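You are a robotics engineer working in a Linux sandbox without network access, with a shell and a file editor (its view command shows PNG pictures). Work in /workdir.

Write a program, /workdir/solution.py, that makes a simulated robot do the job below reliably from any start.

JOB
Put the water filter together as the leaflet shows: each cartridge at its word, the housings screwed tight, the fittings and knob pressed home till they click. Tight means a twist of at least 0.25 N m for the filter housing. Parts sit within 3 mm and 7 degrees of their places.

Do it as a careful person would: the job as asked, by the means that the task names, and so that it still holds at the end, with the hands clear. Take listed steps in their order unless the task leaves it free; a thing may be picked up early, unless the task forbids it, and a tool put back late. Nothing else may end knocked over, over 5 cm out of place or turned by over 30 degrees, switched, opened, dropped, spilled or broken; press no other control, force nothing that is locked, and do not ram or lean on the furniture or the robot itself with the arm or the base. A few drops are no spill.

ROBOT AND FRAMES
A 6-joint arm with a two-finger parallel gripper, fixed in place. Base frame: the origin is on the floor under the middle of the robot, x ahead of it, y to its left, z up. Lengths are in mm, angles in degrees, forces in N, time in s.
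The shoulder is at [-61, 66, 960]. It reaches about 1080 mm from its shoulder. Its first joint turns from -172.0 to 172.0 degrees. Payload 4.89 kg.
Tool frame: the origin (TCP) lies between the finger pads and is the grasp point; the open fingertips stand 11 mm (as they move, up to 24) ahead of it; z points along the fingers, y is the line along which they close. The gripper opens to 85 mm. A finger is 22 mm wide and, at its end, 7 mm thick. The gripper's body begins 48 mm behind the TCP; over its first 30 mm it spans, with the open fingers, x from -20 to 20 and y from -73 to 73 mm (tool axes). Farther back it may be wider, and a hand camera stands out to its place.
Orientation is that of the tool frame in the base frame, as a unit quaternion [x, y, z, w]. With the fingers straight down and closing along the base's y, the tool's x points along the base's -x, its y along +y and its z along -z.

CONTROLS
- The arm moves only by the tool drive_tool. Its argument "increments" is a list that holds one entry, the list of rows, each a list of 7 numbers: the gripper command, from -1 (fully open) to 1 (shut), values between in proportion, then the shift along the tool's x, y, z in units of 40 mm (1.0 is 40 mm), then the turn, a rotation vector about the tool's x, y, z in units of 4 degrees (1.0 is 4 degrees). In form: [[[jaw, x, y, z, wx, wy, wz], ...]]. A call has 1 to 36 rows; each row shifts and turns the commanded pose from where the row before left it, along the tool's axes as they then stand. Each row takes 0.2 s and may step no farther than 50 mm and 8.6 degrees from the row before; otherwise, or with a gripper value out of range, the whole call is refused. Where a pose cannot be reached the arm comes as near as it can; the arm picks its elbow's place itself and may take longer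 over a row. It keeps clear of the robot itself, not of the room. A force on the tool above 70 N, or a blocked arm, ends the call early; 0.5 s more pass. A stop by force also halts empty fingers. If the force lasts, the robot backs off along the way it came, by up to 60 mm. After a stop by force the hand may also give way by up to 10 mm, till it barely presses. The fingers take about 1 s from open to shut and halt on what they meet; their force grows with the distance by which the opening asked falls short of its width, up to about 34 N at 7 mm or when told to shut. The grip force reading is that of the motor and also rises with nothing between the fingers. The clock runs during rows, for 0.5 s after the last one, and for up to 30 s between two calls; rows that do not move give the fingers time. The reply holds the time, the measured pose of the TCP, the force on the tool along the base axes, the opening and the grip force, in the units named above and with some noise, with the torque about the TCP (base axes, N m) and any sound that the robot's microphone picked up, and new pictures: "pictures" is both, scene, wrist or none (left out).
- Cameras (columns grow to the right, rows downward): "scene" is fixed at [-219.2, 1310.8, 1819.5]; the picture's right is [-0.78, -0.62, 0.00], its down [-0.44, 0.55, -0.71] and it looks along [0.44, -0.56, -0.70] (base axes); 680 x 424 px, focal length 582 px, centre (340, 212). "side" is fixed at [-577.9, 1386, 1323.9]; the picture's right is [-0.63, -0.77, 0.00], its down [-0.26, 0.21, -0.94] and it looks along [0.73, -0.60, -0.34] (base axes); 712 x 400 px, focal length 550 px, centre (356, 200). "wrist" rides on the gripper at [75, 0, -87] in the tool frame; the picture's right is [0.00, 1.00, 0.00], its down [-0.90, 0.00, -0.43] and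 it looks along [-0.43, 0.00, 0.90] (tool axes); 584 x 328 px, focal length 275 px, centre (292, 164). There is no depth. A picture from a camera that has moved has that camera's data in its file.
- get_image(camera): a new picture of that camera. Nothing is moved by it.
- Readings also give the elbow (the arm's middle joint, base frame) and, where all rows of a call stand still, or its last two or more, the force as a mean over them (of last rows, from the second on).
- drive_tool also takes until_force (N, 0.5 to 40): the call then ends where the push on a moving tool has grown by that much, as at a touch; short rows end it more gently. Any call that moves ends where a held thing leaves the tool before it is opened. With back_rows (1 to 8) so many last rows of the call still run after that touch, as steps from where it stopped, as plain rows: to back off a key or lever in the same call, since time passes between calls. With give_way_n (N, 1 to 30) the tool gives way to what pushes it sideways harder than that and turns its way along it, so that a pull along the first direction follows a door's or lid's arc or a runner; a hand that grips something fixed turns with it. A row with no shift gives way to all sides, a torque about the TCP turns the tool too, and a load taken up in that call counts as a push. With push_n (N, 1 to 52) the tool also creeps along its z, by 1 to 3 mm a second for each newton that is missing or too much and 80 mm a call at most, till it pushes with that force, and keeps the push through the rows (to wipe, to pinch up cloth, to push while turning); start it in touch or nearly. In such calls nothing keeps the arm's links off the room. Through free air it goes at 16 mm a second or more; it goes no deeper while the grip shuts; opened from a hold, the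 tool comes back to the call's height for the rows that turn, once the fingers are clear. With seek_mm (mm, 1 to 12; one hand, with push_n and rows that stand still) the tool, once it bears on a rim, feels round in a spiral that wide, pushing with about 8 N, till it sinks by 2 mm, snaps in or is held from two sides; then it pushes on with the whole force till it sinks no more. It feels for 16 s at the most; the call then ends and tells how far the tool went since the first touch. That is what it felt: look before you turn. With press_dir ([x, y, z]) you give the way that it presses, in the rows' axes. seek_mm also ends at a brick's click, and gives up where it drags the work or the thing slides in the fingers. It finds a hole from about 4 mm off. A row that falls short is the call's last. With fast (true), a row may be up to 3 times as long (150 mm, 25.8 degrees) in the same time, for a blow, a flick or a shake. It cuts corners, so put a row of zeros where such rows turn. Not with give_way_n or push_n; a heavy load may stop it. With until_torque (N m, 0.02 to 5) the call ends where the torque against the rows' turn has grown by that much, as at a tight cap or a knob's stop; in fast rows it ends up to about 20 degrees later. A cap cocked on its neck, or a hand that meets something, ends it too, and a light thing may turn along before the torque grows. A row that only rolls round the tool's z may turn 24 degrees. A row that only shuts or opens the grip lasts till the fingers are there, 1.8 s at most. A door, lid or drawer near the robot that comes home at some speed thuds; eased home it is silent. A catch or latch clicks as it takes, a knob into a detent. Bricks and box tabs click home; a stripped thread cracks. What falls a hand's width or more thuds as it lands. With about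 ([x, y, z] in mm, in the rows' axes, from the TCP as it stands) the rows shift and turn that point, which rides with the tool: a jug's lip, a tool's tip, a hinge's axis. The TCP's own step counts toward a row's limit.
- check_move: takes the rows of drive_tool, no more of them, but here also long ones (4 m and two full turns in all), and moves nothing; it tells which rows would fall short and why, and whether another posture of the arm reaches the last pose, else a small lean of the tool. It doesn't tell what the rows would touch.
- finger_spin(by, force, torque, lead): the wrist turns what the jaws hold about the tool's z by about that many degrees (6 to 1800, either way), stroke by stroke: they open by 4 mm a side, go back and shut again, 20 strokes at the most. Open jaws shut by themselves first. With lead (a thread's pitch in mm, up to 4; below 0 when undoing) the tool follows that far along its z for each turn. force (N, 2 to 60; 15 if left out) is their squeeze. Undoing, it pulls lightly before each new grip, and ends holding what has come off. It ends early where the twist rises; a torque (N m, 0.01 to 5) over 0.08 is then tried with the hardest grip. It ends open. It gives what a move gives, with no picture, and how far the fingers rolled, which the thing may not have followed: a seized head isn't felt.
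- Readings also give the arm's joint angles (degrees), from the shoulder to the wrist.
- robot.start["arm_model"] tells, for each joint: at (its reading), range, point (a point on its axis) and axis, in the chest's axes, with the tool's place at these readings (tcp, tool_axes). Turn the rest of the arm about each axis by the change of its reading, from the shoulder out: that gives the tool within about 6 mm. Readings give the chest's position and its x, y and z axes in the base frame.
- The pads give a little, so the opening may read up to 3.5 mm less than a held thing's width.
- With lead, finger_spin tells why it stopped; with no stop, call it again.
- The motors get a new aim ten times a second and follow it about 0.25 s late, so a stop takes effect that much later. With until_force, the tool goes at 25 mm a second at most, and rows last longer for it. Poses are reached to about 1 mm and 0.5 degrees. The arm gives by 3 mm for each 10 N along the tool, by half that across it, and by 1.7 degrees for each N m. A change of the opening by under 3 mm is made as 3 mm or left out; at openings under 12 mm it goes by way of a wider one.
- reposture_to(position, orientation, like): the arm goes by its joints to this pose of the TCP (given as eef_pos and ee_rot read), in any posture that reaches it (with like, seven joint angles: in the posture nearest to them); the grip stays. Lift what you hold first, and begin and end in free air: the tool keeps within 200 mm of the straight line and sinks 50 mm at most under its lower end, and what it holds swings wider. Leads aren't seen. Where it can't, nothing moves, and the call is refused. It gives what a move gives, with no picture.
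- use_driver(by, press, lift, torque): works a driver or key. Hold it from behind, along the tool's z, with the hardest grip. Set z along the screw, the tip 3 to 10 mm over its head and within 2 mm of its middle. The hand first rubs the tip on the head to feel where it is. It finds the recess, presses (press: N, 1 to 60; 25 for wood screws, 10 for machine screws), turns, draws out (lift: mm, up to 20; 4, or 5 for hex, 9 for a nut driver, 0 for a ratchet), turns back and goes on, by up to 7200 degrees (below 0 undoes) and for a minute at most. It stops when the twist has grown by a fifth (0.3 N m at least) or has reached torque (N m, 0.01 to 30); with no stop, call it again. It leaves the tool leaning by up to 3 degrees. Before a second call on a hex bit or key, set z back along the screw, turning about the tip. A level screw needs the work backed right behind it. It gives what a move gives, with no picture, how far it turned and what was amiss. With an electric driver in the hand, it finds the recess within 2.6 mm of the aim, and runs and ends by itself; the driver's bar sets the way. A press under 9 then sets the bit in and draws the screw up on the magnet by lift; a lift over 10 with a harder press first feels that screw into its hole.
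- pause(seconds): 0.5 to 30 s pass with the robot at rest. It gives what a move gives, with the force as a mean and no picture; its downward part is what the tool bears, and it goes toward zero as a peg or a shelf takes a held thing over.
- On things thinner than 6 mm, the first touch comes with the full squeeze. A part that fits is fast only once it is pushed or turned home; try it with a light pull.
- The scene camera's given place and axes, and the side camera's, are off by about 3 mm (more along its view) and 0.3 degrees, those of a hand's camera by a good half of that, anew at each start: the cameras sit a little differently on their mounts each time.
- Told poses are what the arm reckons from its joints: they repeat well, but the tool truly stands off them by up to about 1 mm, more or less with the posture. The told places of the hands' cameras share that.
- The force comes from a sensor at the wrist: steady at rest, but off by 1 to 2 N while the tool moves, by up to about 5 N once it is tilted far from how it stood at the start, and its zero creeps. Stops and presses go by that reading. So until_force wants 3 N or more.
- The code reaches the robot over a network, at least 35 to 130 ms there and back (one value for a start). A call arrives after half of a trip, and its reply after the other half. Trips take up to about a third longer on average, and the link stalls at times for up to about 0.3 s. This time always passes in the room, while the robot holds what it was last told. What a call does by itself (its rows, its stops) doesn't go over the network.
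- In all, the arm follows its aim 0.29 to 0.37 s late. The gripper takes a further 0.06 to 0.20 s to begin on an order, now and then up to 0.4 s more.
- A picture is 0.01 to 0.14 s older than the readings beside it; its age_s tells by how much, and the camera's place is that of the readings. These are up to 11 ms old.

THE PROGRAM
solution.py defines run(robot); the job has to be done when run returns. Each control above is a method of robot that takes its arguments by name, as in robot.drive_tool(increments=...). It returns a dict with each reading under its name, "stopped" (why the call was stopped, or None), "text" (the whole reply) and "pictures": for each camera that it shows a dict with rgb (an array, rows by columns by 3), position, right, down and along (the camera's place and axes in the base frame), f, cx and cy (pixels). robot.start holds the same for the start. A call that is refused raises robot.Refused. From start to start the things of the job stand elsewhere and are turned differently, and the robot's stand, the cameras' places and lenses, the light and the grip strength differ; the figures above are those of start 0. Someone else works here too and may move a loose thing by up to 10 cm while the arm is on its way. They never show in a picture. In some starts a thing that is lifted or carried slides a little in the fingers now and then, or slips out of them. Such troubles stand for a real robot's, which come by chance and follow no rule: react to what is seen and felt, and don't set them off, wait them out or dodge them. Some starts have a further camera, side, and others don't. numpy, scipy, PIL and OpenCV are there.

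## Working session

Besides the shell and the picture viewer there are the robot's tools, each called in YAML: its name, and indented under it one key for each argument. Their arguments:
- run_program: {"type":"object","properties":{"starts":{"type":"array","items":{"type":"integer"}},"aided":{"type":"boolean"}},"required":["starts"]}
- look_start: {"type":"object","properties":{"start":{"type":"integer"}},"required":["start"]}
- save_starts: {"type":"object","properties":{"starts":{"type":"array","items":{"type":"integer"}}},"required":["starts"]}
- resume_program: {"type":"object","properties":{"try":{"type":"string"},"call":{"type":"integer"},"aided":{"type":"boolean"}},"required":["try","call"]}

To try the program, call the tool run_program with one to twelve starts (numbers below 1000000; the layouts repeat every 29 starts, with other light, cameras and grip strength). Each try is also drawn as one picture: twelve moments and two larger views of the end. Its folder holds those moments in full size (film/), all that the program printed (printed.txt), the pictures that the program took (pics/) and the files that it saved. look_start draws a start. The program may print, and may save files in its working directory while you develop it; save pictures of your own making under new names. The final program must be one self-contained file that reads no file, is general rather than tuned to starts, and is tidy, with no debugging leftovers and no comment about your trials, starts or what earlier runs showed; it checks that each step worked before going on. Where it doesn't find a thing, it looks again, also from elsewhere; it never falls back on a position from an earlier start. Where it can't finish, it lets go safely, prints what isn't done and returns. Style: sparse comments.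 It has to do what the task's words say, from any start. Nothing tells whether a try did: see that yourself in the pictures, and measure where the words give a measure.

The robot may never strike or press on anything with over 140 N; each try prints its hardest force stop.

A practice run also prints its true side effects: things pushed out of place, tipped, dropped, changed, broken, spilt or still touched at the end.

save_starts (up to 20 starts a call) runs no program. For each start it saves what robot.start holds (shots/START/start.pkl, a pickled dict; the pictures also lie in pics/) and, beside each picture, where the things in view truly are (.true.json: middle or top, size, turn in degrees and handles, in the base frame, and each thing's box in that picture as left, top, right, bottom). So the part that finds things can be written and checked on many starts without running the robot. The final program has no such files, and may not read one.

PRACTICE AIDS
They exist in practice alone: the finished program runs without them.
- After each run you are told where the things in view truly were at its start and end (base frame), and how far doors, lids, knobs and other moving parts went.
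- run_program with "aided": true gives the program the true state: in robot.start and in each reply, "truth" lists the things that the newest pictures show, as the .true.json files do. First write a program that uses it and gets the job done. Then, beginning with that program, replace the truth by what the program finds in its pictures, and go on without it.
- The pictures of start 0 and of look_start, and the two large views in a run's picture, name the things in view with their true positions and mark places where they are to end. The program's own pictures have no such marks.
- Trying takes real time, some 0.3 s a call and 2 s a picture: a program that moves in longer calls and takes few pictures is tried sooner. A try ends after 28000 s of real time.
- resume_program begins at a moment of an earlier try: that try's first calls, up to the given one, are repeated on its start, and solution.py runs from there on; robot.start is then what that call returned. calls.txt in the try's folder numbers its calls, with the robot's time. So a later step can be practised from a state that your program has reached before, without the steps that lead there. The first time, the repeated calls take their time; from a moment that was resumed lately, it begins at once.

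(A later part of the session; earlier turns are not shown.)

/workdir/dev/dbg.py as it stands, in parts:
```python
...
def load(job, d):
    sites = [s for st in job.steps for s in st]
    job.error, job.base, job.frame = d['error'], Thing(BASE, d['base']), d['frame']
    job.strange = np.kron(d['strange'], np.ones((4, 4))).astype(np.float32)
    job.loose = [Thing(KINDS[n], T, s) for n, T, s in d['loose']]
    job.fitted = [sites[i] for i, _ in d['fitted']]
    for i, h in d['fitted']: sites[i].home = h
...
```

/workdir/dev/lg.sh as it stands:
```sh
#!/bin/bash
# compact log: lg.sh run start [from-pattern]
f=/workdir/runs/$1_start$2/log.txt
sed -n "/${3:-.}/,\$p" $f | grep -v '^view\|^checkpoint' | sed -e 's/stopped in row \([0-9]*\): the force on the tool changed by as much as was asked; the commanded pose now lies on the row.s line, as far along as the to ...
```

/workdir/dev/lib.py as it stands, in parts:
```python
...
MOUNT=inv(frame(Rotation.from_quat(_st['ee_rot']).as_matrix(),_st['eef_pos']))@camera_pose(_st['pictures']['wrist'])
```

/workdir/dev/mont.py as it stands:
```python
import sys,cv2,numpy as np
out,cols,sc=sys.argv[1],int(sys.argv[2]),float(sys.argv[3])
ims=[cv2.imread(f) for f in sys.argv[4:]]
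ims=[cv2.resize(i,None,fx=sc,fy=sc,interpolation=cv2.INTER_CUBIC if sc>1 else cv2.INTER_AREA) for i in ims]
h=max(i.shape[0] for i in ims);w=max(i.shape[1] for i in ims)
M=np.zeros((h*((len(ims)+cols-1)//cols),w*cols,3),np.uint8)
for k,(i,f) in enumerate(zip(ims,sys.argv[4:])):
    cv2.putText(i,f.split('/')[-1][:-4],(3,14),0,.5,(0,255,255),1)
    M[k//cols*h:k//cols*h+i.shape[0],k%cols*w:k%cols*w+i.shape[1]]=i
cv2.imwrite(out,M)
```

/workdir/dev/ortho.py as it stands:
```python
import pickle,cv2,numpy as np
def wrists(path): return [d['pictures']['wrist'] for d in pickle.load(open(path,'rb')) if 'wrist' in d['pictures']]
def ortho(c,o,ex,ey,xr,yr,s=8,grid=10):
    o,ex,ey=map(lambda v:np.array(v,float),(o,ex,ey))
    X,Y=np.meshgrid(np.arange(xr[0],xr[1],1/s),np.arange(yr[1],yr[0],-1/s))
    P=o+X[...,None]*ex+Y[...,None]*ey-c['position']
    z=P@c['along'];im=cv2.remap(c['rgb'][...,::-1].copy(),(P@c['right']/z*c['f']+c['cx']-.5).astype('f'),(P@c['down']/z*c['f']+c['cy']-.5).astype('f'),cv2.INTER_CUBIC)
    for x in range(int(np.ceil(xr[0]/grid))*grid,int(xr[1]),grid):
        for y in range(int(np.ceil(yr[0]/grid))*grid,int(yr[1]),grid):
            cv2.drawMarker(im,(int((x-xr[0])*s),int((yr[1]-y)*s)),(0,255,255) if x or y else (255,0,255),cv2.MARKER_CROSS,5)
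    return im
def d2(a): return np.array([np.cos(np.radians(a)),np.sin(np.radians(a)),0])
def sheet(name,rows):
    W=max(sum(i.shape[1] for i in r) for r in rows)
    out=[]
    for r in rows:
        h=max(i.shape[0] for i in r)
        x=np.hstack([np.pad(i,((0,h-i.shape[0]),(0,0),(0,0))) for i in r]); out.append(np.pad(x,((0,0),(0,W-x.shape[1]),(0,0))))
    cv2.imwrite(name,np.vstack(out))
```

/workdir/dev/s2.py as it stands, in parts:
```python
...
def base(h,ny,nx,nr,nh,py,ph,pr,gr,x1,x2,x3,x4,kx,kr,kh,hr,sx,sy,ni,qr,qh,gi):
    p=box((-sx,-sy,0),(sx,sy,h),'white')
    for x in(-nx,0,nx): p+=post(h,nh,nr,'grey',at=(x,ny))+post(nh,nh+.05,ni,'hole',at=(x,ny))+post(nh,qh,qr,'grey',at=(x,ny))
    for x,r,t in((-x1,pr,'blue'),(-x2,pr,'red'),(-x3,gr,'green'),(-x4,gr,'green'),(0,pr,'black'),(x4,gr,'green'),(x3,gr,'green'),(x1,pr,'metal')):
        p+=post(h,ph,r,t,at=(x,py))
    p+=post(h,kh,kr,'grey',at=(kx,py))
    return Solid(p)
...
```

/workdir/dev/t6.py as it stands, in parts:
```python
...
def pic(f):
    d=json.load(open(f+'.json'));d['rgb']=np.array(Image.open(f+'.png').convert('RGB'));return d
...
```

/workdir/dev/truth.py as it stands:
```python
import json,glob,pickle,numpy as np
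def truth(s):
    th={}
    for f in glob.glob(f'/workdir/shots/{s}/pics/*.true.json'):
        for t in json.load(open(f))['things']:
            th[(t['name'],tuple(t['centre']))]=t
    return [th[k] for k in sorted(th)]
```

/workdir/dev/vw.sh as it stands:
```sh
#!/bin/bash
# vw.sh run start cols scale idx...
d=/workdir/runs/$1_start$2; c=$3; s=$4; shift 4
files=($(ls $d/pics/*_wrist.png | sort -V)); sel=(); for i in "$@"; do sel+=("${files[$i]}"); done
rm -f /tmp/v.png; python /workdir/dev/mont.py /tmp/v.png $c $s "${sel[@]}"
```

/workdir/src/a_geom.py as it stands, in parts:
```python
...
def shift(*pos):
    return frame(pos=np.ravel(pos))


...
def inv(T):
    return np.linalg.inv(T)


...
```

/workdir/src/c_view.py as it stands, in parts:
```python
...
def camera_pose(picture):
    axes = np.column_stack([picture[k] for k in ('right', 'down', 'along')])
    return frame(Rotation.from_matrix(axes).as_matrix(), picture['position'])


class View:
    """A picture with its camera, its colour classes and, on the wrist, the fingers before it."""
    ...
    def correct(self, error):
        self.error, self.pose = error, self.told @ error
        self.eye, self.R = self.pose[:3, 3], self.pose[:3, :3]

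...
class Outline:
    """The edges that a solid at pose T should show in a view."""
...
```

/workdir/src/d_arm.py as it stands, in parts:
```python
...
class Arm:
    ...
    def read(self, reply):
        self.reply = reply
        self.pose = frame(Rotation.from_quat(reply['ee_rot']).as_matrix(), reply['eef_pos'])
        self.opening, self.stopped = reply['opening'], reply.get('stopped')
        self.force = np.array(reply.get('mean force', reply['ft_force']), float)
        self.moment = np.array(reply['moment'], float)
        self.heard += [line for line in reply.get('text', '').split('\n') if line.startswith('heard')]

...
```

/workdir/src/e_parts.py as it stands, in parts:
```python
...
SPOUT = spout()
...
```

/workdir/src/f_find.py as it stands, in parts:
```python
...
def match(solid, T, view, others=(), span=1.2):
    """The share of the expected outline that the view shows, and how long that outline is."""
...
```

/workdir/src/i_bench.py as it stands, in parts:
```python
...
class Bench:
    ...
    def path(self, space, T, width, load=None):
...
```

```bash
cd /workdir; W=140 dev/lg.sh 023 63 'CARRY link' | grep -v '^base\|^confirm\|^bring\|^held\|^pick\|^load' | sed -n '/-135.7) to/,$p' | grep -v 'insert elbow [1-7]' | head -70; echo ======; W=140 dev/lg.sh 023 66 'CARRY stopper' | grep -v '^base\|^confirm\|^bring\|^held\|^pick' | head -90
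```

```text
CARRY elbow ([-130.1, -42.1, 28.5]), tilt, 0.4, yaw, -135.7) to ([-130., -42., 28.]), tilt, 0.0, yaw, 0.0) seated cost 11.4 gape 28.0 tilts 
insert elbow 0 height 7.2 F@10 [0.5 0.9 0.7] [heard: snap]
insert elbow 8 height 9.4 F@5 [0. 0.6 -0.5] [heard: snap]
CARRY elbow ([-130.6, -41.7, 31.1]), tilt, 8.0, yaw, -142.8) to ([-130., -42., 28.]), tilt, 0.0, yaw, -90.0) seated cost 22.5 gape 28.0 tilt
insert elbow 0 height 12.3 F@8 [1.7 0.5 0. ] [heard: snap]
seated elbow 0.75 70 [0. -0.1 0.2 86.6]
CARRY elbow ([-130. , -42. , 27.9]), tilt, 0.2, yaw, -86.6) to ([-130., -42., 28.]), tilt, 0.0, yaw, 0.0) seated cost 6.0 gape 51.0 tilts [3
insert elbow 0 height 9.6 F@9 [0.5 -1.5 1.5] [heard: snap]
seated elbow 0.79 102 [0.1 0.9 0.6 1.9]
seated elbow 0.82 88 [0.1 0. 0.5 0.3]
press elbow 26 [-0.4 -0.3 1.9] F@12 [-0.2 1.6 3.2] [heard: snap]
seated elbow 0.77 86 [0. -0.3 0.2 0.9]
DONE elbow 1289.8
CARRY gauge ([79.5, 157.5, -0.4]), tilt, 0.1, yaw, 0.0) to ([0., -42., 28.]), tilt, 0.0, yaw, 0.0) seated cost 2.0 gape 51.3 tilts [0. 0.]
CARRY gauge ([79.8, 156.6, -0.4]), tilt, 0.1, yaw, 39.0) to ([0., -42., 28.]), tilt, 0.0, yaw, -0.0) seated cost 2.0 gape 51.3 tilts [0. 0.]
insert gauge 0 height 8.5 F@9 [0.2 0.7 -0.2] [heard: snap]
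insert gauge 1 height 9.7 F@4 [-0.2 0.9 -0.8] [heard: snap]
insert gauge 2 height 9.1 F@5 [0.8 -0.4 -2.8] [heard: snap]
insert gauge 3 height 11.2 F@3 [0.2 1.1 0.2] [heard: snap]
insert gauge 4 height 11.7 F@5 [0.9 -0.5 0. ] [heard: snap]
insert gauge 5 height 9.9 F@5 [-0.1 1.2 0.4] [heard: snap]
insert gauge 6 height 9.2 F@5 [-0.3 0.8 -0.7] [heard: snap]
insert gauge 7 height 11.6 F@4 [0. 0.1 0.2] [heard: snap]
insert gauge 8 height 11.9 F@5 [0. 0.3 0.7] [heard: snap]
CARRY gauge ([80.2, 158.6, -0.4]), tilt, 0.1, yaw, 37.7) to ([-0., -42., 28.]), tilt, 0.0, yaw, -0.0) seated cost 2.3 gape 51.3 tilts [15. 1
insert gauge 0 height 1.4 F@11 [0.8 0.2 1.6] [heard: snap]
seated gauge 0.58 141 [0.1 1.4 0.6 2.9]
seated gauge 0.64 142 [0. 1.8 0.4 0.1]
press gauge 26 [-0.3 0.3 0.5] F@14 [0.3 0.3 0.9] [heard: snap]
seated gauge 0.66 143 [0. 1. 0.2 0. ]
DONE gauge 1388.8
CARRY knob ([211.7, -144. , 0.3]), tilt, 0.1, yaw, 0.0) to ([98., -42., 30.]), tilt, 0.0, yaw, 60.0) seated cost 4.2 gape 43.9 tilts [15. 15
insert knob 0 height 9.6 F@8 [1.3 0.2 0.1] [heard: snap]
insert knob 1 height 11.6 F@3 [0.8 0.2 0. ] [heard: snap]
insert knob 2 height 10.4 F@5 [1.3 0.7 1.3] [heard: snap]
insert knob 3 height 12.1 F@4 [0.1 0.5 1.4] [heard: snap]
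insert knob 4 height 12.1 F@5 [1. -0.2 0.6] [heard: snap]
insert knob 5 height 10.3 F@6 [1.1 0.5 1.3] [heard: snap]
insert knob 6 height 1.6 F@7 [1.3 0.1 0.5] [heard: snap]
seated knob 0.6 65 [0. 0.3 0. 0. ]
seated knob 0.65 63 [0.2 0.1 0.5 0. ]
press knob 26 [0.3 0.5 0.1] F@12 [0. 1.7 2.3] [heard: snap]
seated knob 0.63 63 [0.2 -1.2 0.4 0. ]
DONE knob 1444.7
CARRY spout ([294.5, -12.2, 24.8]), tilt, 101.4, yaw, -11.5) to ([-243.1, -219.8, 12.7]), tilt, 94.2, yaw, 90.1) aside cost 19.7 gape 33.6 t
CARRY spout ([-243.8, -221.2, 12.7]), tilt, 94.2, yaw, 89.8) to ([130., -42., 28.]), tilt, 0.0, yaw, -0.0) seated cost 11.5 gape 26.8 tilts 
insert spout 0 height 10.0 F@8 [-0.6 1.9 -1.7] [heard: snap]
insert spout 1 height 11.5 F@4 [-0.6 1.6 -1.7] [heard: snap]
insert spout 2 height 9.8 F@5 [-0.7 1.9 -1.3] [heard: snap]
insert spout 3 height 12.1 F@3 [-0.5 1.4 -2.8] [heard: snap]
insert spout 4 height 9.7 F@5 [-0.7 1.5 -2.4] [heard: snap]
insert spout 5 height 11.8 F@4 [-0.8 1.3 -2.1] [heard: snap]
insert spout 6 height 1.8 F@8 [0. 1.6 0.1] [heard: snap]
seated spout 0.2 159 [0. 6.8 0.2 0. ]
seated spout 0.23 148 [0. 6.1 0.3 2.3]
seek spout [314.6 -461.46 837.32]
admit spout 0.22 False ([29.9, -62. , 33.3]), tilt, 94.0, yaw, -2.2)
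admit spout 0.26 False ([124.4, -58.1, 56.4]), tilt, 97.8, yaw, -174.0)
admit spout 0.25 False ([162.1, 205. , 36.3]), tilt, 98.3, yaw, 178.2)
admit spout 0.24 False ([117.7, -56.6, 54.5]), tilt, 94.1, yaw, -174.6)
admit spout 0.2 False ([37.2, -62.6, 33.4]), tilt, 96.2, yaw, -1.6)
admit spout 0.33 False ([165.5, 206.9, 9.8]), tilt, 80.6, yaw, -179.4)
seek spout None
admit spout 0.24 False ([39.1, -173.3, 11.5]), tilt, 99.1, yaw, 178.6)
admit spout 0.28 False ([117.2, -59.8, 59. ]), tilt, 101.6, yaw, -174.9)
admit spout 0.22 False ([30.3, -62.3, 30.3]), tilt, 92.7, yaw, -1.6)
admit spout 0.14 False ([-26.2, -65.4, 29.9]), tilt, 93.0, yaw, -179.8)
======
CARRY stopper ([360.6, -83.2, 7.8]), tilt, 90.0, yaw, -27.9) to ([363.8, 27.8, 7.9]), tilt, 90.0, yaw, -90.0) aside cost 17.3 gape 33.8 tilt
load stopper 0.88 [0. 0. 0.][-0.1 -0.2 0.1] slid 0.86 [0.1 0.1 1. ][-0.2 -4.1 0.3]
CARRY stopper ([362.6, 28.4, 7.9]), tilt, 90.0, yaw, -91.4) to ([-100., -42., 28.]), tilt, 0.0, yaw, 75.0) seated cost 9.3 gape 33.8 tilts [
load stopper 0.54 [0.1 0. 0.1][0.3 0. 0.3] slid 0.71 [2.2 0.1 -1.9][0. -16. 0.]
insert stopper 0 height 11.1 F@8 [0. -0.2 1. ] []
load stopper 0.44 [0. -0. 0.][0. -0. 0.] slid 0.39 [-1.8 -0.1 3.1][0.3 12. 0.4]
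insert stopper 1 height 10.6 F@6 [-0.8 -1.1 1.8] []
load stopper 0.46 [-0. 0. -0.][0. -0. 0.1] slid 0.63 [-5.9 -0. 11.1][-0.1 20. -0.1]
seated stopper 0.15 41 [0. -1. 0. 0.]
seek stopper [609.35 -536.87 780.25]
admit stopper 0.75 True ([-106.1, -119.3, 7.7]), tilt, 90.0, yaw, 89.3)
CARRY stopper ([-106.1, -119.3, 7.7]), tilt, 90.0, yaw, 89.3) to ([363.8, -1.4, 7.9]), tilt, 90.0, yaw, 89.7) aside cost 17.8 gape 33.8 tilt
load stopper 0.69 [-0. 0. -0.][-0. 0.1 -0. ] slid 0.49 [1.8 0.1 -0.1][-0.1 8. -0.1]
CARRY stopper ([364.3, -0.1, 7.9]), tilt, 90.0, yaw, 90.1) to ([-100., -42., 28.]), tilt, 0.0, yaw, 90.0) seated cost 7.2 gape 33.8 tilts [3
load stopper 0.54 [-0. 0. -0.][-0.2 -0. 0.3] slid 0.56 [-1.9 -0.1 3.1][-0.5 0.1 0.6]
insert stopper 0 height 1.5 F@11 [-0.6 -1. 0.7] []
seated stopper 0.52 48 [0. 0.9 0.1 0. ]
seated stopper 0.59 56 [0. 1. 0.2 0. ]
press stopper 26 [-0.3 0.5 2.1] F@15 [-1.1 1.3 3.1] [heard: snap]
seated stopper 0.58 56 [0. 0.3 0.2 0. ]
DONE stopper 745.6
CARRY elbow ([102.6, 101.3, 8.1]), tilt, 90.0, yaw, 131.0) to ([380.7, -64.5, 8. ]), tilt, 90.0, yaw, 134.9) aside cost 23.4 gape 51.0 tilts
load elbow 0.68 [-0.1 0.1 0. ][0. 0.1 -0.2] slid 0.66 [-2.8 0.4 4.1][0. -0.1 -0.3]
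CARRY elbow ([380.6, -63.8, 8. ]), tilt, 90.0, yaw, 135.3) to ([-130., -42., 28.]), tilt, 0.0, yaw, 135.0) seated cost 16.9 gape 51.0 tilts 
load elbow 0.8 [-0. 0.1 0. ][-0.1 -0. -0.4] slid 0.79 [-0.7 0.1 1.2][-0.5 -0. -0.8]
insert elbow 0 height 1.1 None [-1.1 -0.3 6.4] [heard: snap]
seated elbow 0.57 106 [0. 1.7 0.1 134.8]
CARRY elbow ([-130. , -42. , 29.7]), tilt, 0.1, yaw, 134.8) to ([-130., -42., 28.]), tilt, 0.0, yaw, -0.0) seated cost 5.6 gape 28.0 tilts [
load elbow 0.87 [-0.1 0. -0.1][-0.1 -0.3 -0.3] slid 0.86 [1.1 0. -1.9][-0.1 -0.2 -0.3]
insert elbow 0 height -0.2 None [-0.2 -0.6 1.6] [heard: snap]
seated elbow 0.77 92 [0. 1.6 0.2 1.4]
seated elbow 0.65 93 [0. 2.4 0.5 0.3]
press elbow 26 [0.2 0.5 2.5] F@15 [-0.7 0.4 2.5] [heard: snap]
seated elbow 0.64 93 [0.1 1.7 0.7 0.1]
DONE elbow 829.1
CARRY gauge ([382.6, 125. , 0.2]), tilt, 0.0, yaw, -0.1) to ([0., -42., 28.]), tilt, 0.0, yaw, -0.0) seated cost 2.0 gape 51.3 tilts [0. 0.]
CARRY gauge ([382.8, 124.5, 0.2]), tilt, 0.0, yaw, -121.6) to ([0., -42., 28.]), tilt, 0.0, yaw, -0.0) seated cost 2.1 gape 51.3 tilts [0. 0
load gauge 0.7 [0. -0. 0.][0.4 0.2 -0. ] slid 0.7 [0. -0. 0.1][0.6 0.3 0. ]
insert gauge 0 height 1.3 F@11 [-0.4 -0.3 1.1] [heard: snap]
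seated gauge 0.7 143 [0.1 2.4 0.5 0.2]
seated gauge 0.7 144 [0.1 2.4 0.5 0.2]
press gauge 26 [0.5 0.9 0.8] F@16 [-0.6 1.1 3.3] [heard: snap]
seated gauge 0.68 143 [0. 1.6 0.3 0.1]
DONE gauge 871.2
CARRY knob ([180.3, -180.3, -0.1]), tilt, 0.0, yaw, 0.0) to ([98., -42., 30.]), tilt, 0.0, yaw, 60.0) seated cost 4.2 gape 43.9 tilts [15. 1
load knob 0.79 [0.1 0.1 0.1][-0.4 0.1 0.1] slid 0.81 [-2.2 0. 3.8][0.1 -0.1 -0. ]
insert knob 0 height 0.5 None [-0.2 1.1 2.5] [heard: snap]
seated knob 0.68 65 [0.1 -0.3 0.1 0. ]
seated knob 0.68 63 [0.2 -0.4 0.5 0. ]
press knob 26 [0.5 -0.1 0.5] F@12 [0.1 -0.1 2.8] [heard: snap]
seated knob 0.52 63 [0.2 -1.1 0.4 0. ]
DONE knob 905.5
CARRY spout ([235.2, -157.4, 12.2]), tilt, 94.1, yaw, 133.3) to ([130., -42., 28.]), tilt, 0.0, yaw, -45.0) seated cost 12.6 gape 26.8 tilts
load spout 0.48 [0.2 0. 0.2][0. 0.2 -0.1] slid 0.69 [4. 0.1 -3. ][-0.1 -3.9 -0.3]
insert spout 0 height 10.5 F@8 [-0.4 -0.6 -2. ] [heard: snap]
load spout 0.64 [-0.1 -0. -0.1][0.1 0.1 -0.1] slid 0.63 [1.1 0. -3.9][0. 3.9 -0.1]
insert spout 1 height 12.9 F@4 [0. -0.6 -0.5] [heard: snap]
load spout 0.68 [-0.1 0. -0. ][-0. -0. 0.] slid 0.69 [0.9 0. -1.1][0. -3.9 -0.1]
insert spout 2 height 2.8 F@9 [-0.3 0. -0.3] [heard: snap]
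seated spout 0.34 147 [0. 1.1 0.5 45. ]
CARRY spout ([130. , -42. , 29.1]), tilt, 0.5, yaw, -45.0) to ([130., -42., 28.]), tilt, 0.0, yaw, -0.0) seated cost 2.6 gape 26.8 tilts [0.
seek spout [391.92 -522.86 832.12]
admit spout 0.28 False ([119.7, -63. , 28.3]), tilt, 91.3, yaw, -178.5)
admit spout 0.21 False ([24.5, -56.4, 40.7]), tilt, 97.1, yaw, -1.5)
admit spout 0.21 False ([87.3, 203.4, 6.8]), tilt, 88.3, yaw, -1.1)
admit spout 0.23 False ([29.8, -61.5, 34. ]), tilt, 91.9, yaw, -1.0)
admit spout 0.3 False ([109.8, -71.6, 59.9]), tilt, 102.3, yaw, 179.4)
admit spout 0.22 False ([62.1, 204.7, 4.7]), tilt, 88.9, yaw, -1.0)
admit spout 0.31 False ([167.1, 192.6, 51.7]), tilt, 115.9, yaw, 169.8)
admit spout 0.32 False ([54.3, 204.7, 12.7]), tilt, 81.5, yaw, -1.5)
seek spout None
admit spout 0.24 False ([29.7, -66.2, 19.3]), tilt, 90.2, yaw, 1.1)
admit spout 0.29 False ([111.9, -66.6, 52. ]), tilt, 95.8, yaw, -178.6)
admit spout 0.3 False ([22.6, -64.2, 37.7]), tilt, 94.3, yaw, -0.7)
admit spout 0.33 False ([179. , 201. , 27.6]), tilt, 93.6, yaw, 178.0)
```

```bash
cd /workdir; W=140 dev/lg.sh 023 73 'CARRY stopper' | grep -v '^base\|^confirm\|^bring\|^held\|^pick' | head -110; grep -h DONE runs/023_start73/log.txt | tr '\n' ' '
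```

```text
CARRY stopper ([342.8, -5.1, 7.7]), tilt, 90.0, yaw, 81.6) to ([-100., -42., 28.]), tilt, 0.0, yaw, 15.0) seated cost 7.4 gape 33.8 tilts [4
load stopper 0.8 [0. -0.1 0. ][-0.1 0.1 0.1] slid 0.83 [-1.9 -0.3 3.1][0.1 0.1 -0.1]
insert stopper 0 height 9.5 F@9 [0.3 1. 1.5] []
load stopper 0.7 [-0. -0.1 0. ][0.1 0.1 -0.1] slid 0.79 [-4.8 -0.1 9.1][0.4 -3.9 -0.4]
insert stopper 1 height 10.8 F@4 [-0.1 1.9 1.6] []
load stopper 0.89 [-0.2 -0. -0.1][0.1 0. -0.1] slid 0.88 [-3.9 -0.1 6.1][0.3 -0. -0.3]
insert stopper 2 height 9.1 F@6 [-0.2 0.9 1.2] []
load stopper 0.65 [0.1 -0.1 0.1][0.1 0.1 -0.1] slid 0.71 [-6.7 0. 12.2][0.7 -4. -0.7]
insert stopper 3 height 11.9 F@4 [-0.5 0.9 1.9] []
load stopper 0.86 [-0.1 -0.1 -0. ][0.1 0. -0.1] slid 0.87 [-3.8 -0. 6.1][0.4 0. -0.4]
insert stopper 4 height 11.8 F@5 [-0.4 0.6 1.8] []
load stopper 0.89 [-0.1 -0. -0. ][-0. 0. 0.] slid 0.89 [-3.8 0. 6.1][0.3 0. -0.3]
insert stopper 5 height 10.2 F@6 [-0.6 0.6 1.3] []
load stopper 0.83 [-0. -0. 0.][-0. 0. 0.] slid 0.84 [-3.8 0.1 6.1][0.2 -0. -0.2]
insert stopper 6 height 1.0 None [-0.8 0.6 6.4] []
seated stopper 0.72 60 [0. 1.7 0. 0. ]
seated stopper 0.62 55 [0.1 1.7 0.3 0. ]
press stopper 26 [-0.7 1. 1.8] F@13 [-0.3 0.5 3.2] [heard: snap]
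seated stopper 0.63 55 [0.1 0.9 0.3 0. ]
DONE stopper 710.5
CARRY elbow ([421.4, -63.1, 8. ]), tilt, 90.0, yaw, 150.3) to ([-130., -42., 28.]), tilt, 0.0, yaw, 135.0) seated cost 20.5 gape 45.0 tilts 
load elbow 0.74 [0.1 -0.1 0.1][-0.1 -0. -0. ] slid 0.72 [0.2 -0.1 0.1][-0.2 -0. -0.1]
insert elbow 0 height 1.4 None [0.5 0.5 4.9] [heard: snap]
seated elbow 0.66 104 [0.1 1.7 0.2 134.2]
CARRY elbow ([-130. , -42. , 29.7]), tilt, 0.2, yaw, 134.2) to ([-130., -42., 28.]), tilt, 0.0, yaw, -0.0) seated cost 5.8 gape 28.0 tilts [
load elbow 0.8 [0. -0.1 0. ][0. -0.1 -0.1] slid 0.8 [0. -0.3 0. ][0.1 -0.3 0.1]
insert elbow 0 height 0.4 None [-0.5 1.2 0.6] [heard: snap]
seated elbow 0.78 94 [0.1 1. 0.5 0.9]
seated elbow 0.66 91 [0. 2.2 0.3 1.1]
press elbow 26 [0.1 0.4 2. ] F@15 [-0.8 -0.5 4.1] [heard: snap]
seated elbow 0.64 91 [0. -0.1 0.4 1.8]
DONE elbow 772.5
CARRY gauge ([165.6, -174.1, 0. ]), tilt, 0.0, yaw, -0.6) to ([-0., -42., 28.]), tilt, 0.0, yaw, -0.0) seated cost 2.0 gape 51.3 tilts [0. 0
CARRY gauge ([165.2, -173.9, 0. ]), tilt, 0.0, yaw, 176.4) to ([-0., -42., 28.]), tilt, 0.0, yaw, -0.0) seated cost 2.3 gape 51.3 tilts [0. 
load gauge 0.74 [0. 0. 0.][-0.7 0.1 -0. ] slid 0.74 [0. 0. 0.][-0.9 0.1 -0. ]
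insert gauge 0 height 9.2 F@9 [0.3 1.1 -0.2] [heard: snap]
load gauge 0.7 [0. -0. 0.][-0.1 0.1 -0. ] slid 0.7 [0. -0. 0.][-0.2 0.2 -0. ]
insert gauge 1 height 11.0 F@4 [1.6 1.3 0.5] [heard: snap]
load gauge 0.72 [0. 0. 0.][-0. 0.1 -0. ] slid 0.73 [0. 0. 0.][-0.1 0.2 -0. ]
insert gauge 2 height 3.8 F@8 [0.1 1.4 -0.2] [heard: snap]
seated gauge 0.65 143 [0. 1.9 0.2 4.7]
CARRY gauge ([-0. , -42. , 29.9]), tilt, 0.2, yaw, 4.7) to ([0., -42., 28.]), tilt, 0.0, yaw, 0.0) seated cost 2.2 gape 51.3 tilts [15. 15.]
load gauge 0.78 [-0.1 0. -0. ][-0.2 -0.3 0.1] slid 0.78 [-0.1 0. -0. ][-0.3 -0.4 0.1]
insert gauge 0 height 1.7 None [-0.1 0.6 4.4] [heard: snap]
seated gauge 0.58 142 [0. 1.4 0.2 0. ]
seated gauge 0.76 143 [0. 2.4 0.2 1.5]
press gauge 26 [0.2 0.4 0.8] F@12 [0.1 0.7 1.3] [heard: snap]
seated gauge 0.73 142 [0. 1.6 0.1 1.5]
DONE gauge 842.7
CARRY knob ([242.2, -159.8, 0. ]), tilt, 0.0, yaw, -0.3) to ([98., -42., 30.]), tilt, 0.0, yaw, 120.0) seated cost 4.4 gape 43.9 tilts [15. 
load knob 0.8 [0.1 0. 0.1][-0.2 0.1 0. ] slid 0.78 [-1. -0.1 3.1][0.6 -3.9 -0.1]
insert knob 0 height 8.9 F@9 [0.4 0.6 0. ] [heard: snap]
load knob 0.82 [0.1 -0.1 0.1][0.3 0.1 -0.1] slid 0.85 [-1.1 -0.2 2.9][0.6 -4. -0.1]
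insert knob 1 height -0.1 None [0.2 0.6 0.1] [heard: snap]
seated knob 0.72 64 [0.1 0.3 0.2 0. ]
seated knob 0.74 63 [0.1 1.5 0.4 0. ]
press knob 26 [0.2 -0.4 0.2] F@13 [-0.8 0.4 3.1] [heard: snap]
seated knob 0.35 63 [0.1 -0.1 0.2 0. ]
DONE knob 882.6
CARRY spout ([136.9, 187. , 12.2]), tilt, 94.1, yaw, -25.9) to ([345.5, 290.6, 12.1]), tilt, 94.1, yaw, -135.3) aside cost 14.8 gape 26.8 ti
load spout 0.51 [0.1 -0.2 0.1][-0.3 -0.2 -0.3] slid 0.57 [-0.1 -0.3 2. ][1.1 0.1 -0.2]
CARRY spout ([346.1, 291.8, 12.1]), tilt, 94.1, yaw, -136.0) to ([130., -42., 28.]), tilt, 0.0, yaw, 0.0) seated cost 7.1 gape 26.8 tilts [4
load spout 0.7 [0.3 -0.2 0.1][0.7 0.4 -0.2] slid 0.67 [0.4 -0.3 -0.7][0.5 0.5 0.4]
insert spout 0 height 2.3 F@11 [1.4 1.3 1. ] [heard: snap]
seated spout 0.29 156 [0. 5.3 0.4 3.7]
seated spout 0.51 145 [0.1 8.3 0.9 2.4]
CARRY spout ([130.1, -42. , 36.3]), tilt, 0.9, yaw, -2.4) to ([130., -42., 28.]), tilt, 0.0, yaw, -0.0) seated cost 2.6 gape 26.8 tilts [1. 
CARRY spout ([134.3, -44. , 36.5]), tilt, 1.6, yaw, 1.0) to ([130., -42., 28.]), tilt, 0.0, yaw, -0.0) seated cost 2.6 gape 26.8 tilts [2. 0
seek spout [405.34 318.02 839.26]
admit spout 0.35 False ([138.1, 57.2, 35.8]), tilt, 97.3, yaw, -87.2)
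admit spout 0.22 False ([161. , 208.5, 19.7]), tilt, 100.9, yaw, -179.1)
admit spout 0.24 True ([13.1, 203. , 12.2]), tilt, 94.1, yaw, -178.4)
admit spout 0.28 False ([167.5, 207.3, 39.9]), tilt, 100.0, yaw, 179.7)
admit spout 0.31 False ([182.3, 216.9, 13.4]), tilt, 77.9, yaw, -179.6)
admit spout 0.24 True ([164.4, 209.4, 12.2]), tilt, 94.1, yaw, -178.3)
admit spout 0.33 False ([159.5, 215.1, 7.9]), tilt, 74.7, yaw, -173.0)
admit spout 0.34 False ([173.9, 214.9, 10. ]), tilt, 71.3, yaw, -172.1)
seek spout None
admit spout 0.2 False ([12.4, 201.1, 19.8]), tilt, 99.3, yaw, -179.9)
admit spout 0.32 False ([167.1, 206.9, 41. ]), tilt, 100.0, yaw, 179.3)
admit spout 0.23 False ([167.4, 220.4, 5.3]), tilt, 77.8, yaw, -177.5)
admit spout 0.21 False ([162.7, 208. , 17.4]), tilt, 100.1, yaw, -179.8)
admit spout 0.21 True ([68. , 205.3, 12.2]), tilt, 94.1, yaw, 3.0)
admit spout 0.29 False ([170.4, 207.6, 36.7]), tilt, 90.9, yaw, -177.6)
admit spout 0.34 False ([174.6, 216. , 7. ]), tilt, 71.6, yaw, -171.9)
DONE seal 99.9 DONE seal 160.3 DONE seal 181.1 DONE silt cartridge 206.1 DONE carbon cartridge 233.7 DONE mineral cartridge 263.1 DONE housing 370.6 DONE housing 470.9 DONE housing 566.7 DONE link 607.5 DONE link 646.9 DONE stopper 710.5 DONE elbow 772.5 DONE gauge 842.7 DONE knob 882.6 
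```

```bash
cd /workdir; grep -n -A16 'insert spout 0' runs/023_start73/log.txt | sed -e "s/array(//g; s/'//g; s/  */ /g; s/\[ /[/g" | cut -c1-110; cat dev/t6.py | head -30; cat dev/lib.py | head -60
```

```text
523:insert spout 0 height 2.3 stopped in row 11: the force on the tool changed by as much as was asked; the co
524-view 158 [424. 216. 906.] 934.4
525-base 0.72 92 [-0.4 -0.2 0.3] 0.07
526-seated spout 0.29 156 [0. 5.3 0.4 3.7]
527-view 159 [456. 275. 871.] 936.9
528-base 0.54 97 [-0. 0.5 0.1] -0.09
529-seated spout 0.51 145 [0.1 8.3 0.9 2.4]
530-CARRY spout ([130.1, -42. , 36.3]), tilt, 0.9, yaw, -2.4) to ([130., -42., 28.]), tilt, 0.0, yaw, -0.0) se
531-view 160 [407. 327. 1003.] 941.6
532-confirm spout 0.36 [-3. -5.1 0. ] 3.4
533-CARRY spout ([134.3, -44. , 36.5]), tilt, 1.6, yaw, 1.0) to ([130., -42., 28.]), tilt, 0.0, yaw, -0.0) sea
534-view 161 [402. 322. 1003.] 943.2
535-confirm spout 0.34 [-2.7 -2.2 0. ] 1.7
536-view 162 [400. 315. 943.] 944.9
537-confirm spout 0.22 [-0.7 0.2 0. ] 0.6
538-seek spout [405.34 318.02 839.26]
539-view 163 [387. 318. 978.] 946.9
from lib import *
import json
from PIL import Image
def pic(f):
    d=json.load(open(f+'.json'));d['rgb']=np.array(Image.open(f+'.png').convert('RGB'));return d
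if __name__=='__main__':
    p=pic('runs/018_start61/pics/000_wrist');v=View(p,MOUNT);B=find_base([View(pic('runs/018_start61/pics/'+n)) for n in ('000_scene','000_side')])
    sp=Space(B,np.maximum(first_heights(B),np.clip((cell_places()[1] - 110) * 2.5, 175, 420)).astype('f'))
    poses,tilts=lookouts(MOUNT,apply(B,(420,150,0)),370)
    cost=effort(v.tool,poses)+.35*tilts+.15*angle(poses[:,:3,0]*[1,1,0],-B[:3,1]);o=np.argsort(cost)[:300];o=o[sp.free(poses[o],85,WIDE)]
    path=np.array(sp.route(v.tool,poses[o[0]],85));P=Posture(path)
    print(np.c_[path[:,:3,3],P.angles,P.span,P.run])
    print(View(pic('runs/018_start61/pics/001_wrist'),MOUNT).tool,path[-1])
import glob,pickle,sys,time
sys.path.insert(0,'/workdir/dev')
for f in sorted(glob.glob('/workdir/src/*.py')): exec(compile(open(f).read(),f,'exec'))
exec(open('/workdir/dev/dbg.py').read())
from truth import truth
from ortho import sheet
np.set_printoptions(suppress=True,precision=2,linewidth=160)
def start(s): return pickle.load(open(f'/workdir/shots/{s}/start.pkl','rb'))
_st=start(0)
MOUNT=inv(frame(Rotation.from_quat(_st['ee_rot']).as_matrix(),_st['eef_pos']))@camera_pose(_st['pictures']['wrist'])
```

```bash
cd /workdir; cat > dev/rp.py <<'E'
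from t6 import *
import re
class Run:
    def __init__(s,run,start,state=0):
        s.d=f'/workdir/runs/{run}_start{start}/'
        s.files=sorted((f[:-4] for f in glob.glob(s.d+'pics/*_wrist.png')),key=lambda f:int(f.split('/')[-1].split('_')[0]))
        s.st=pickle.load(open(s.d+'state%02d.pkl'%state,'rb')); s.base=s.st['base']
        s.log=open(s.d+'log.txt').read().split('\n')
        p=pic(s.files[0]); t=[l for l in s.log if l.startswith('view 0 ')][0]
    def view(s,i,w=30):
        v=View(pic(s.files[i]),MOUNT,w); v.correct(s.st['error']); return v
def overlay(v,items,k=3,crop=None):
    im=cv2.resize(v.rgb,None,fx=k,fy=k,interpolation=cv2.INTER_CUBIC)[...,::-1].copy(); pts=[]
    for solid,T,col in items:
        e=Outline(v,solid,T); pts.append(e.uv)
        for u in e.uv: cv2.circle(im,tuple(((u+.5)*k-.5).round().astype(int)),1,col,-1)
    if crop:
        c=((np.vstack(pts).min(0)+np.vstack(pts).max(0))/2*k).astype(int); w,h=crop
        x=int(np.clip(c[0]-w//2,0,im.shape[1]-w));y=int(np.clip(c[1]-h//2,0,im.shape[0]-h)); im=im[y:y+h,x:x+w]
    return im
def save(ims,cols,f='/tmp/v.png'):
    while len(ims)%cols: ims.append(ims[0]*0)
    if os.path.exists(f): os.remove(f)
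    cv2.imwrite(f,np.vstack([np.hstack(ims[i:i+cols]) for i in range(0,len(ims),cols)]))
E
cd dev; cat > q1.py <<'E'
from rp import *
r=Run('023',73,15)
T=r.base@shift(130,-42,29)
save([overlay(r.view(i),[(SPOUT.solid,T,(0,0,255))],2,(560,560)) for i in (157,158,159,160,161,162)],3)
E
OMP_NUM_THREADS=1 python q1.py
```

```text
Traceback (most recent call last):
  File "/workdir/dev/q1.py", line 4, in <module>
    save([overlay(r.view(i),[(SPOUT.solid,T,(0,0,255))],2,(560,560)) for i in (157,158,159,160,161,162)],3)
          ~~~~~~~^^^^^^^^^^^^^^^^^^^^^^^^^^^^^^^^^^^^^^^^^^^^^^^^^^^
  File "/workdir/dev/rp.py", line 18, in overlay
    c=((np.vstack(pts).min(0)+np.vstack(pts).max(0))/2*k).astype(int); w,h=crop
        ~~~~~~~~~~~~~~~~~~^^^
ValueError: zero-size array to reduction operation minimum which has no identity
```

View /tmp/v.png

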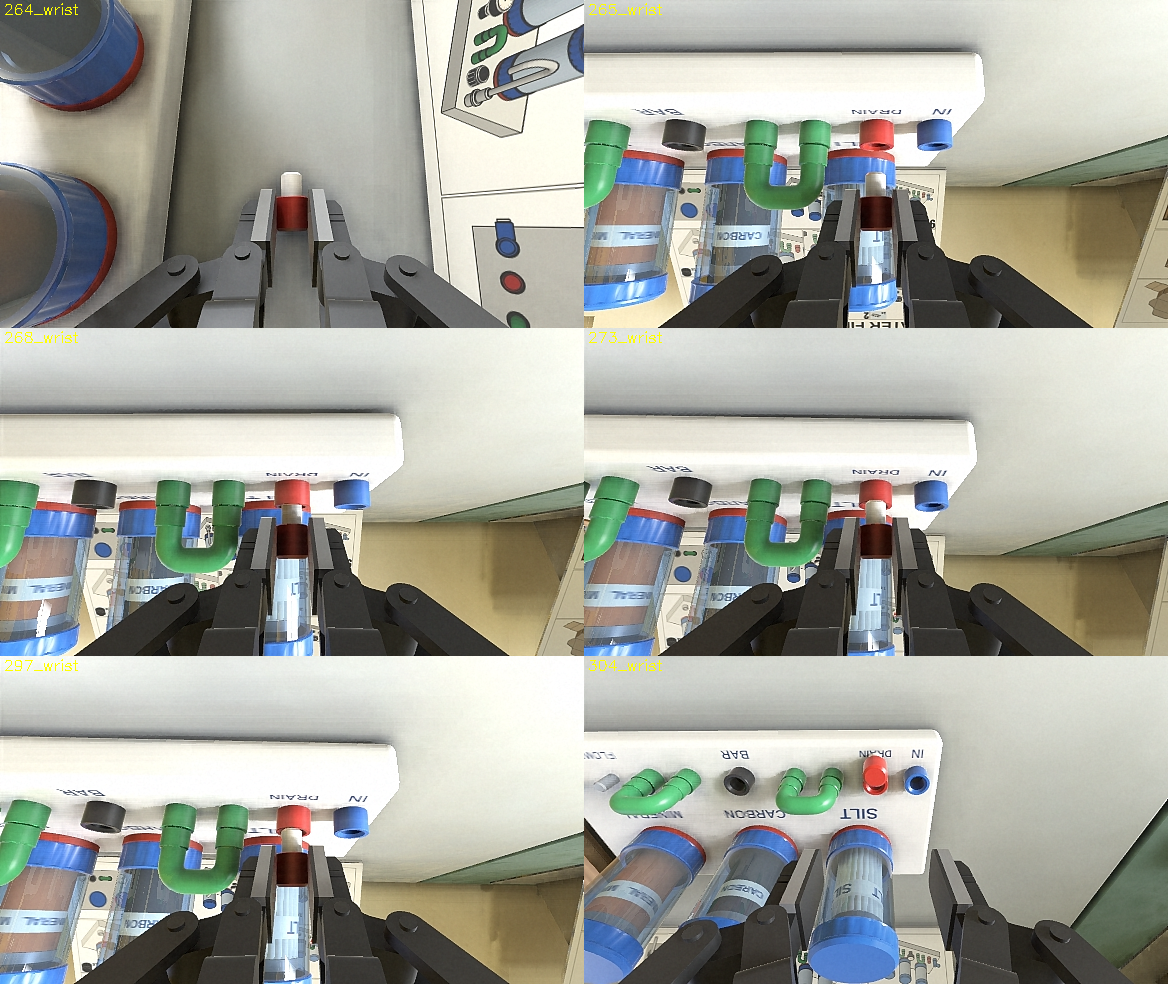

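```bash
cd /workdir; for s in 60 63 66 73; do echo $s $(ls runs/023_start$s/pics/*_wrist.png | wc -l) $(grep -c '^view' runs/023_start$s/log.txt); done; ls runs/023_start73/pics/*_wrist.png | tail -3; cat runs/023_start73/pics/$(ls runs/023_start73/pics | grep wrist.json | sed -n 158p) | head -c 500
```

```text
60 166 166
63 357 357
66 223 223
73 236 235
runs/023_start73/pics/490_wrist.png
runs/023_start73/pics/491_wrist.png
runs/023_start73/pics/492_wrist.png
{"position": [633.4, 231.3, 782.0], "right": [0.7438, 0.6681, -0.022], "down": [0.2711, -0.2714, 0.9235], "along": [0.6109, -0.6928, -0.383], "f": 274.7, "cx": 292.0, "cy": 164.0, "age_s": 0.03}
```

```bash
cd /workdir/dev; python - <<'E'
s=open('rp.py').read()
s=s.replace("""        p=pic(s.files[0]); t=[l for l in s.log if l.startswith('view 0 ')][0]
""","""        s.map={};j=0
        for l in s.log:
            m=re.match(r'view (\\d+) \\[(.*)\\]',l)
            if m:
                t=np.array(m[2].split(),float)
                while np.linalg.norm((camera_pose(json.load(open(s.files[j]+'.json')))@inv(MOUNT))[:3,3]-t)>6: j+=1
                s.map[int(m[1])]=j;j+=1
""").replace("pic(s.files[i])","pic(s.files[s.map[i]])")
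open('rp.py','w').write(s)
E
cat > vw.py <<'E'
from rp import *
r=Run(sys.argv[1],sys.argv[2]);k=float(sys.argv[4]);ims=[]
for i in sys.argv[5:]:
    im=cv2.resize(pic(r.files[r.map[int(i)]])['rgb'][...,::-1],None,fx=k,fy=k,interpolation=cv2.INTER_AREA if k<1 else cv2.INTER_CUBIC).copy();cv2.putText(im,i,(3,14),0,.5,(0,255,255),1);ims.append(im)
save(ims,int(sys.argv[3]))
E
rm vw.sh; grep -n -A3 'travel cut' ../runs/023_start73/log.txt | cut -c1-250; rm -f /tmp/v.png; OMP_NUM_THREADS=1 python q1.py
```

```text
(no output)
```

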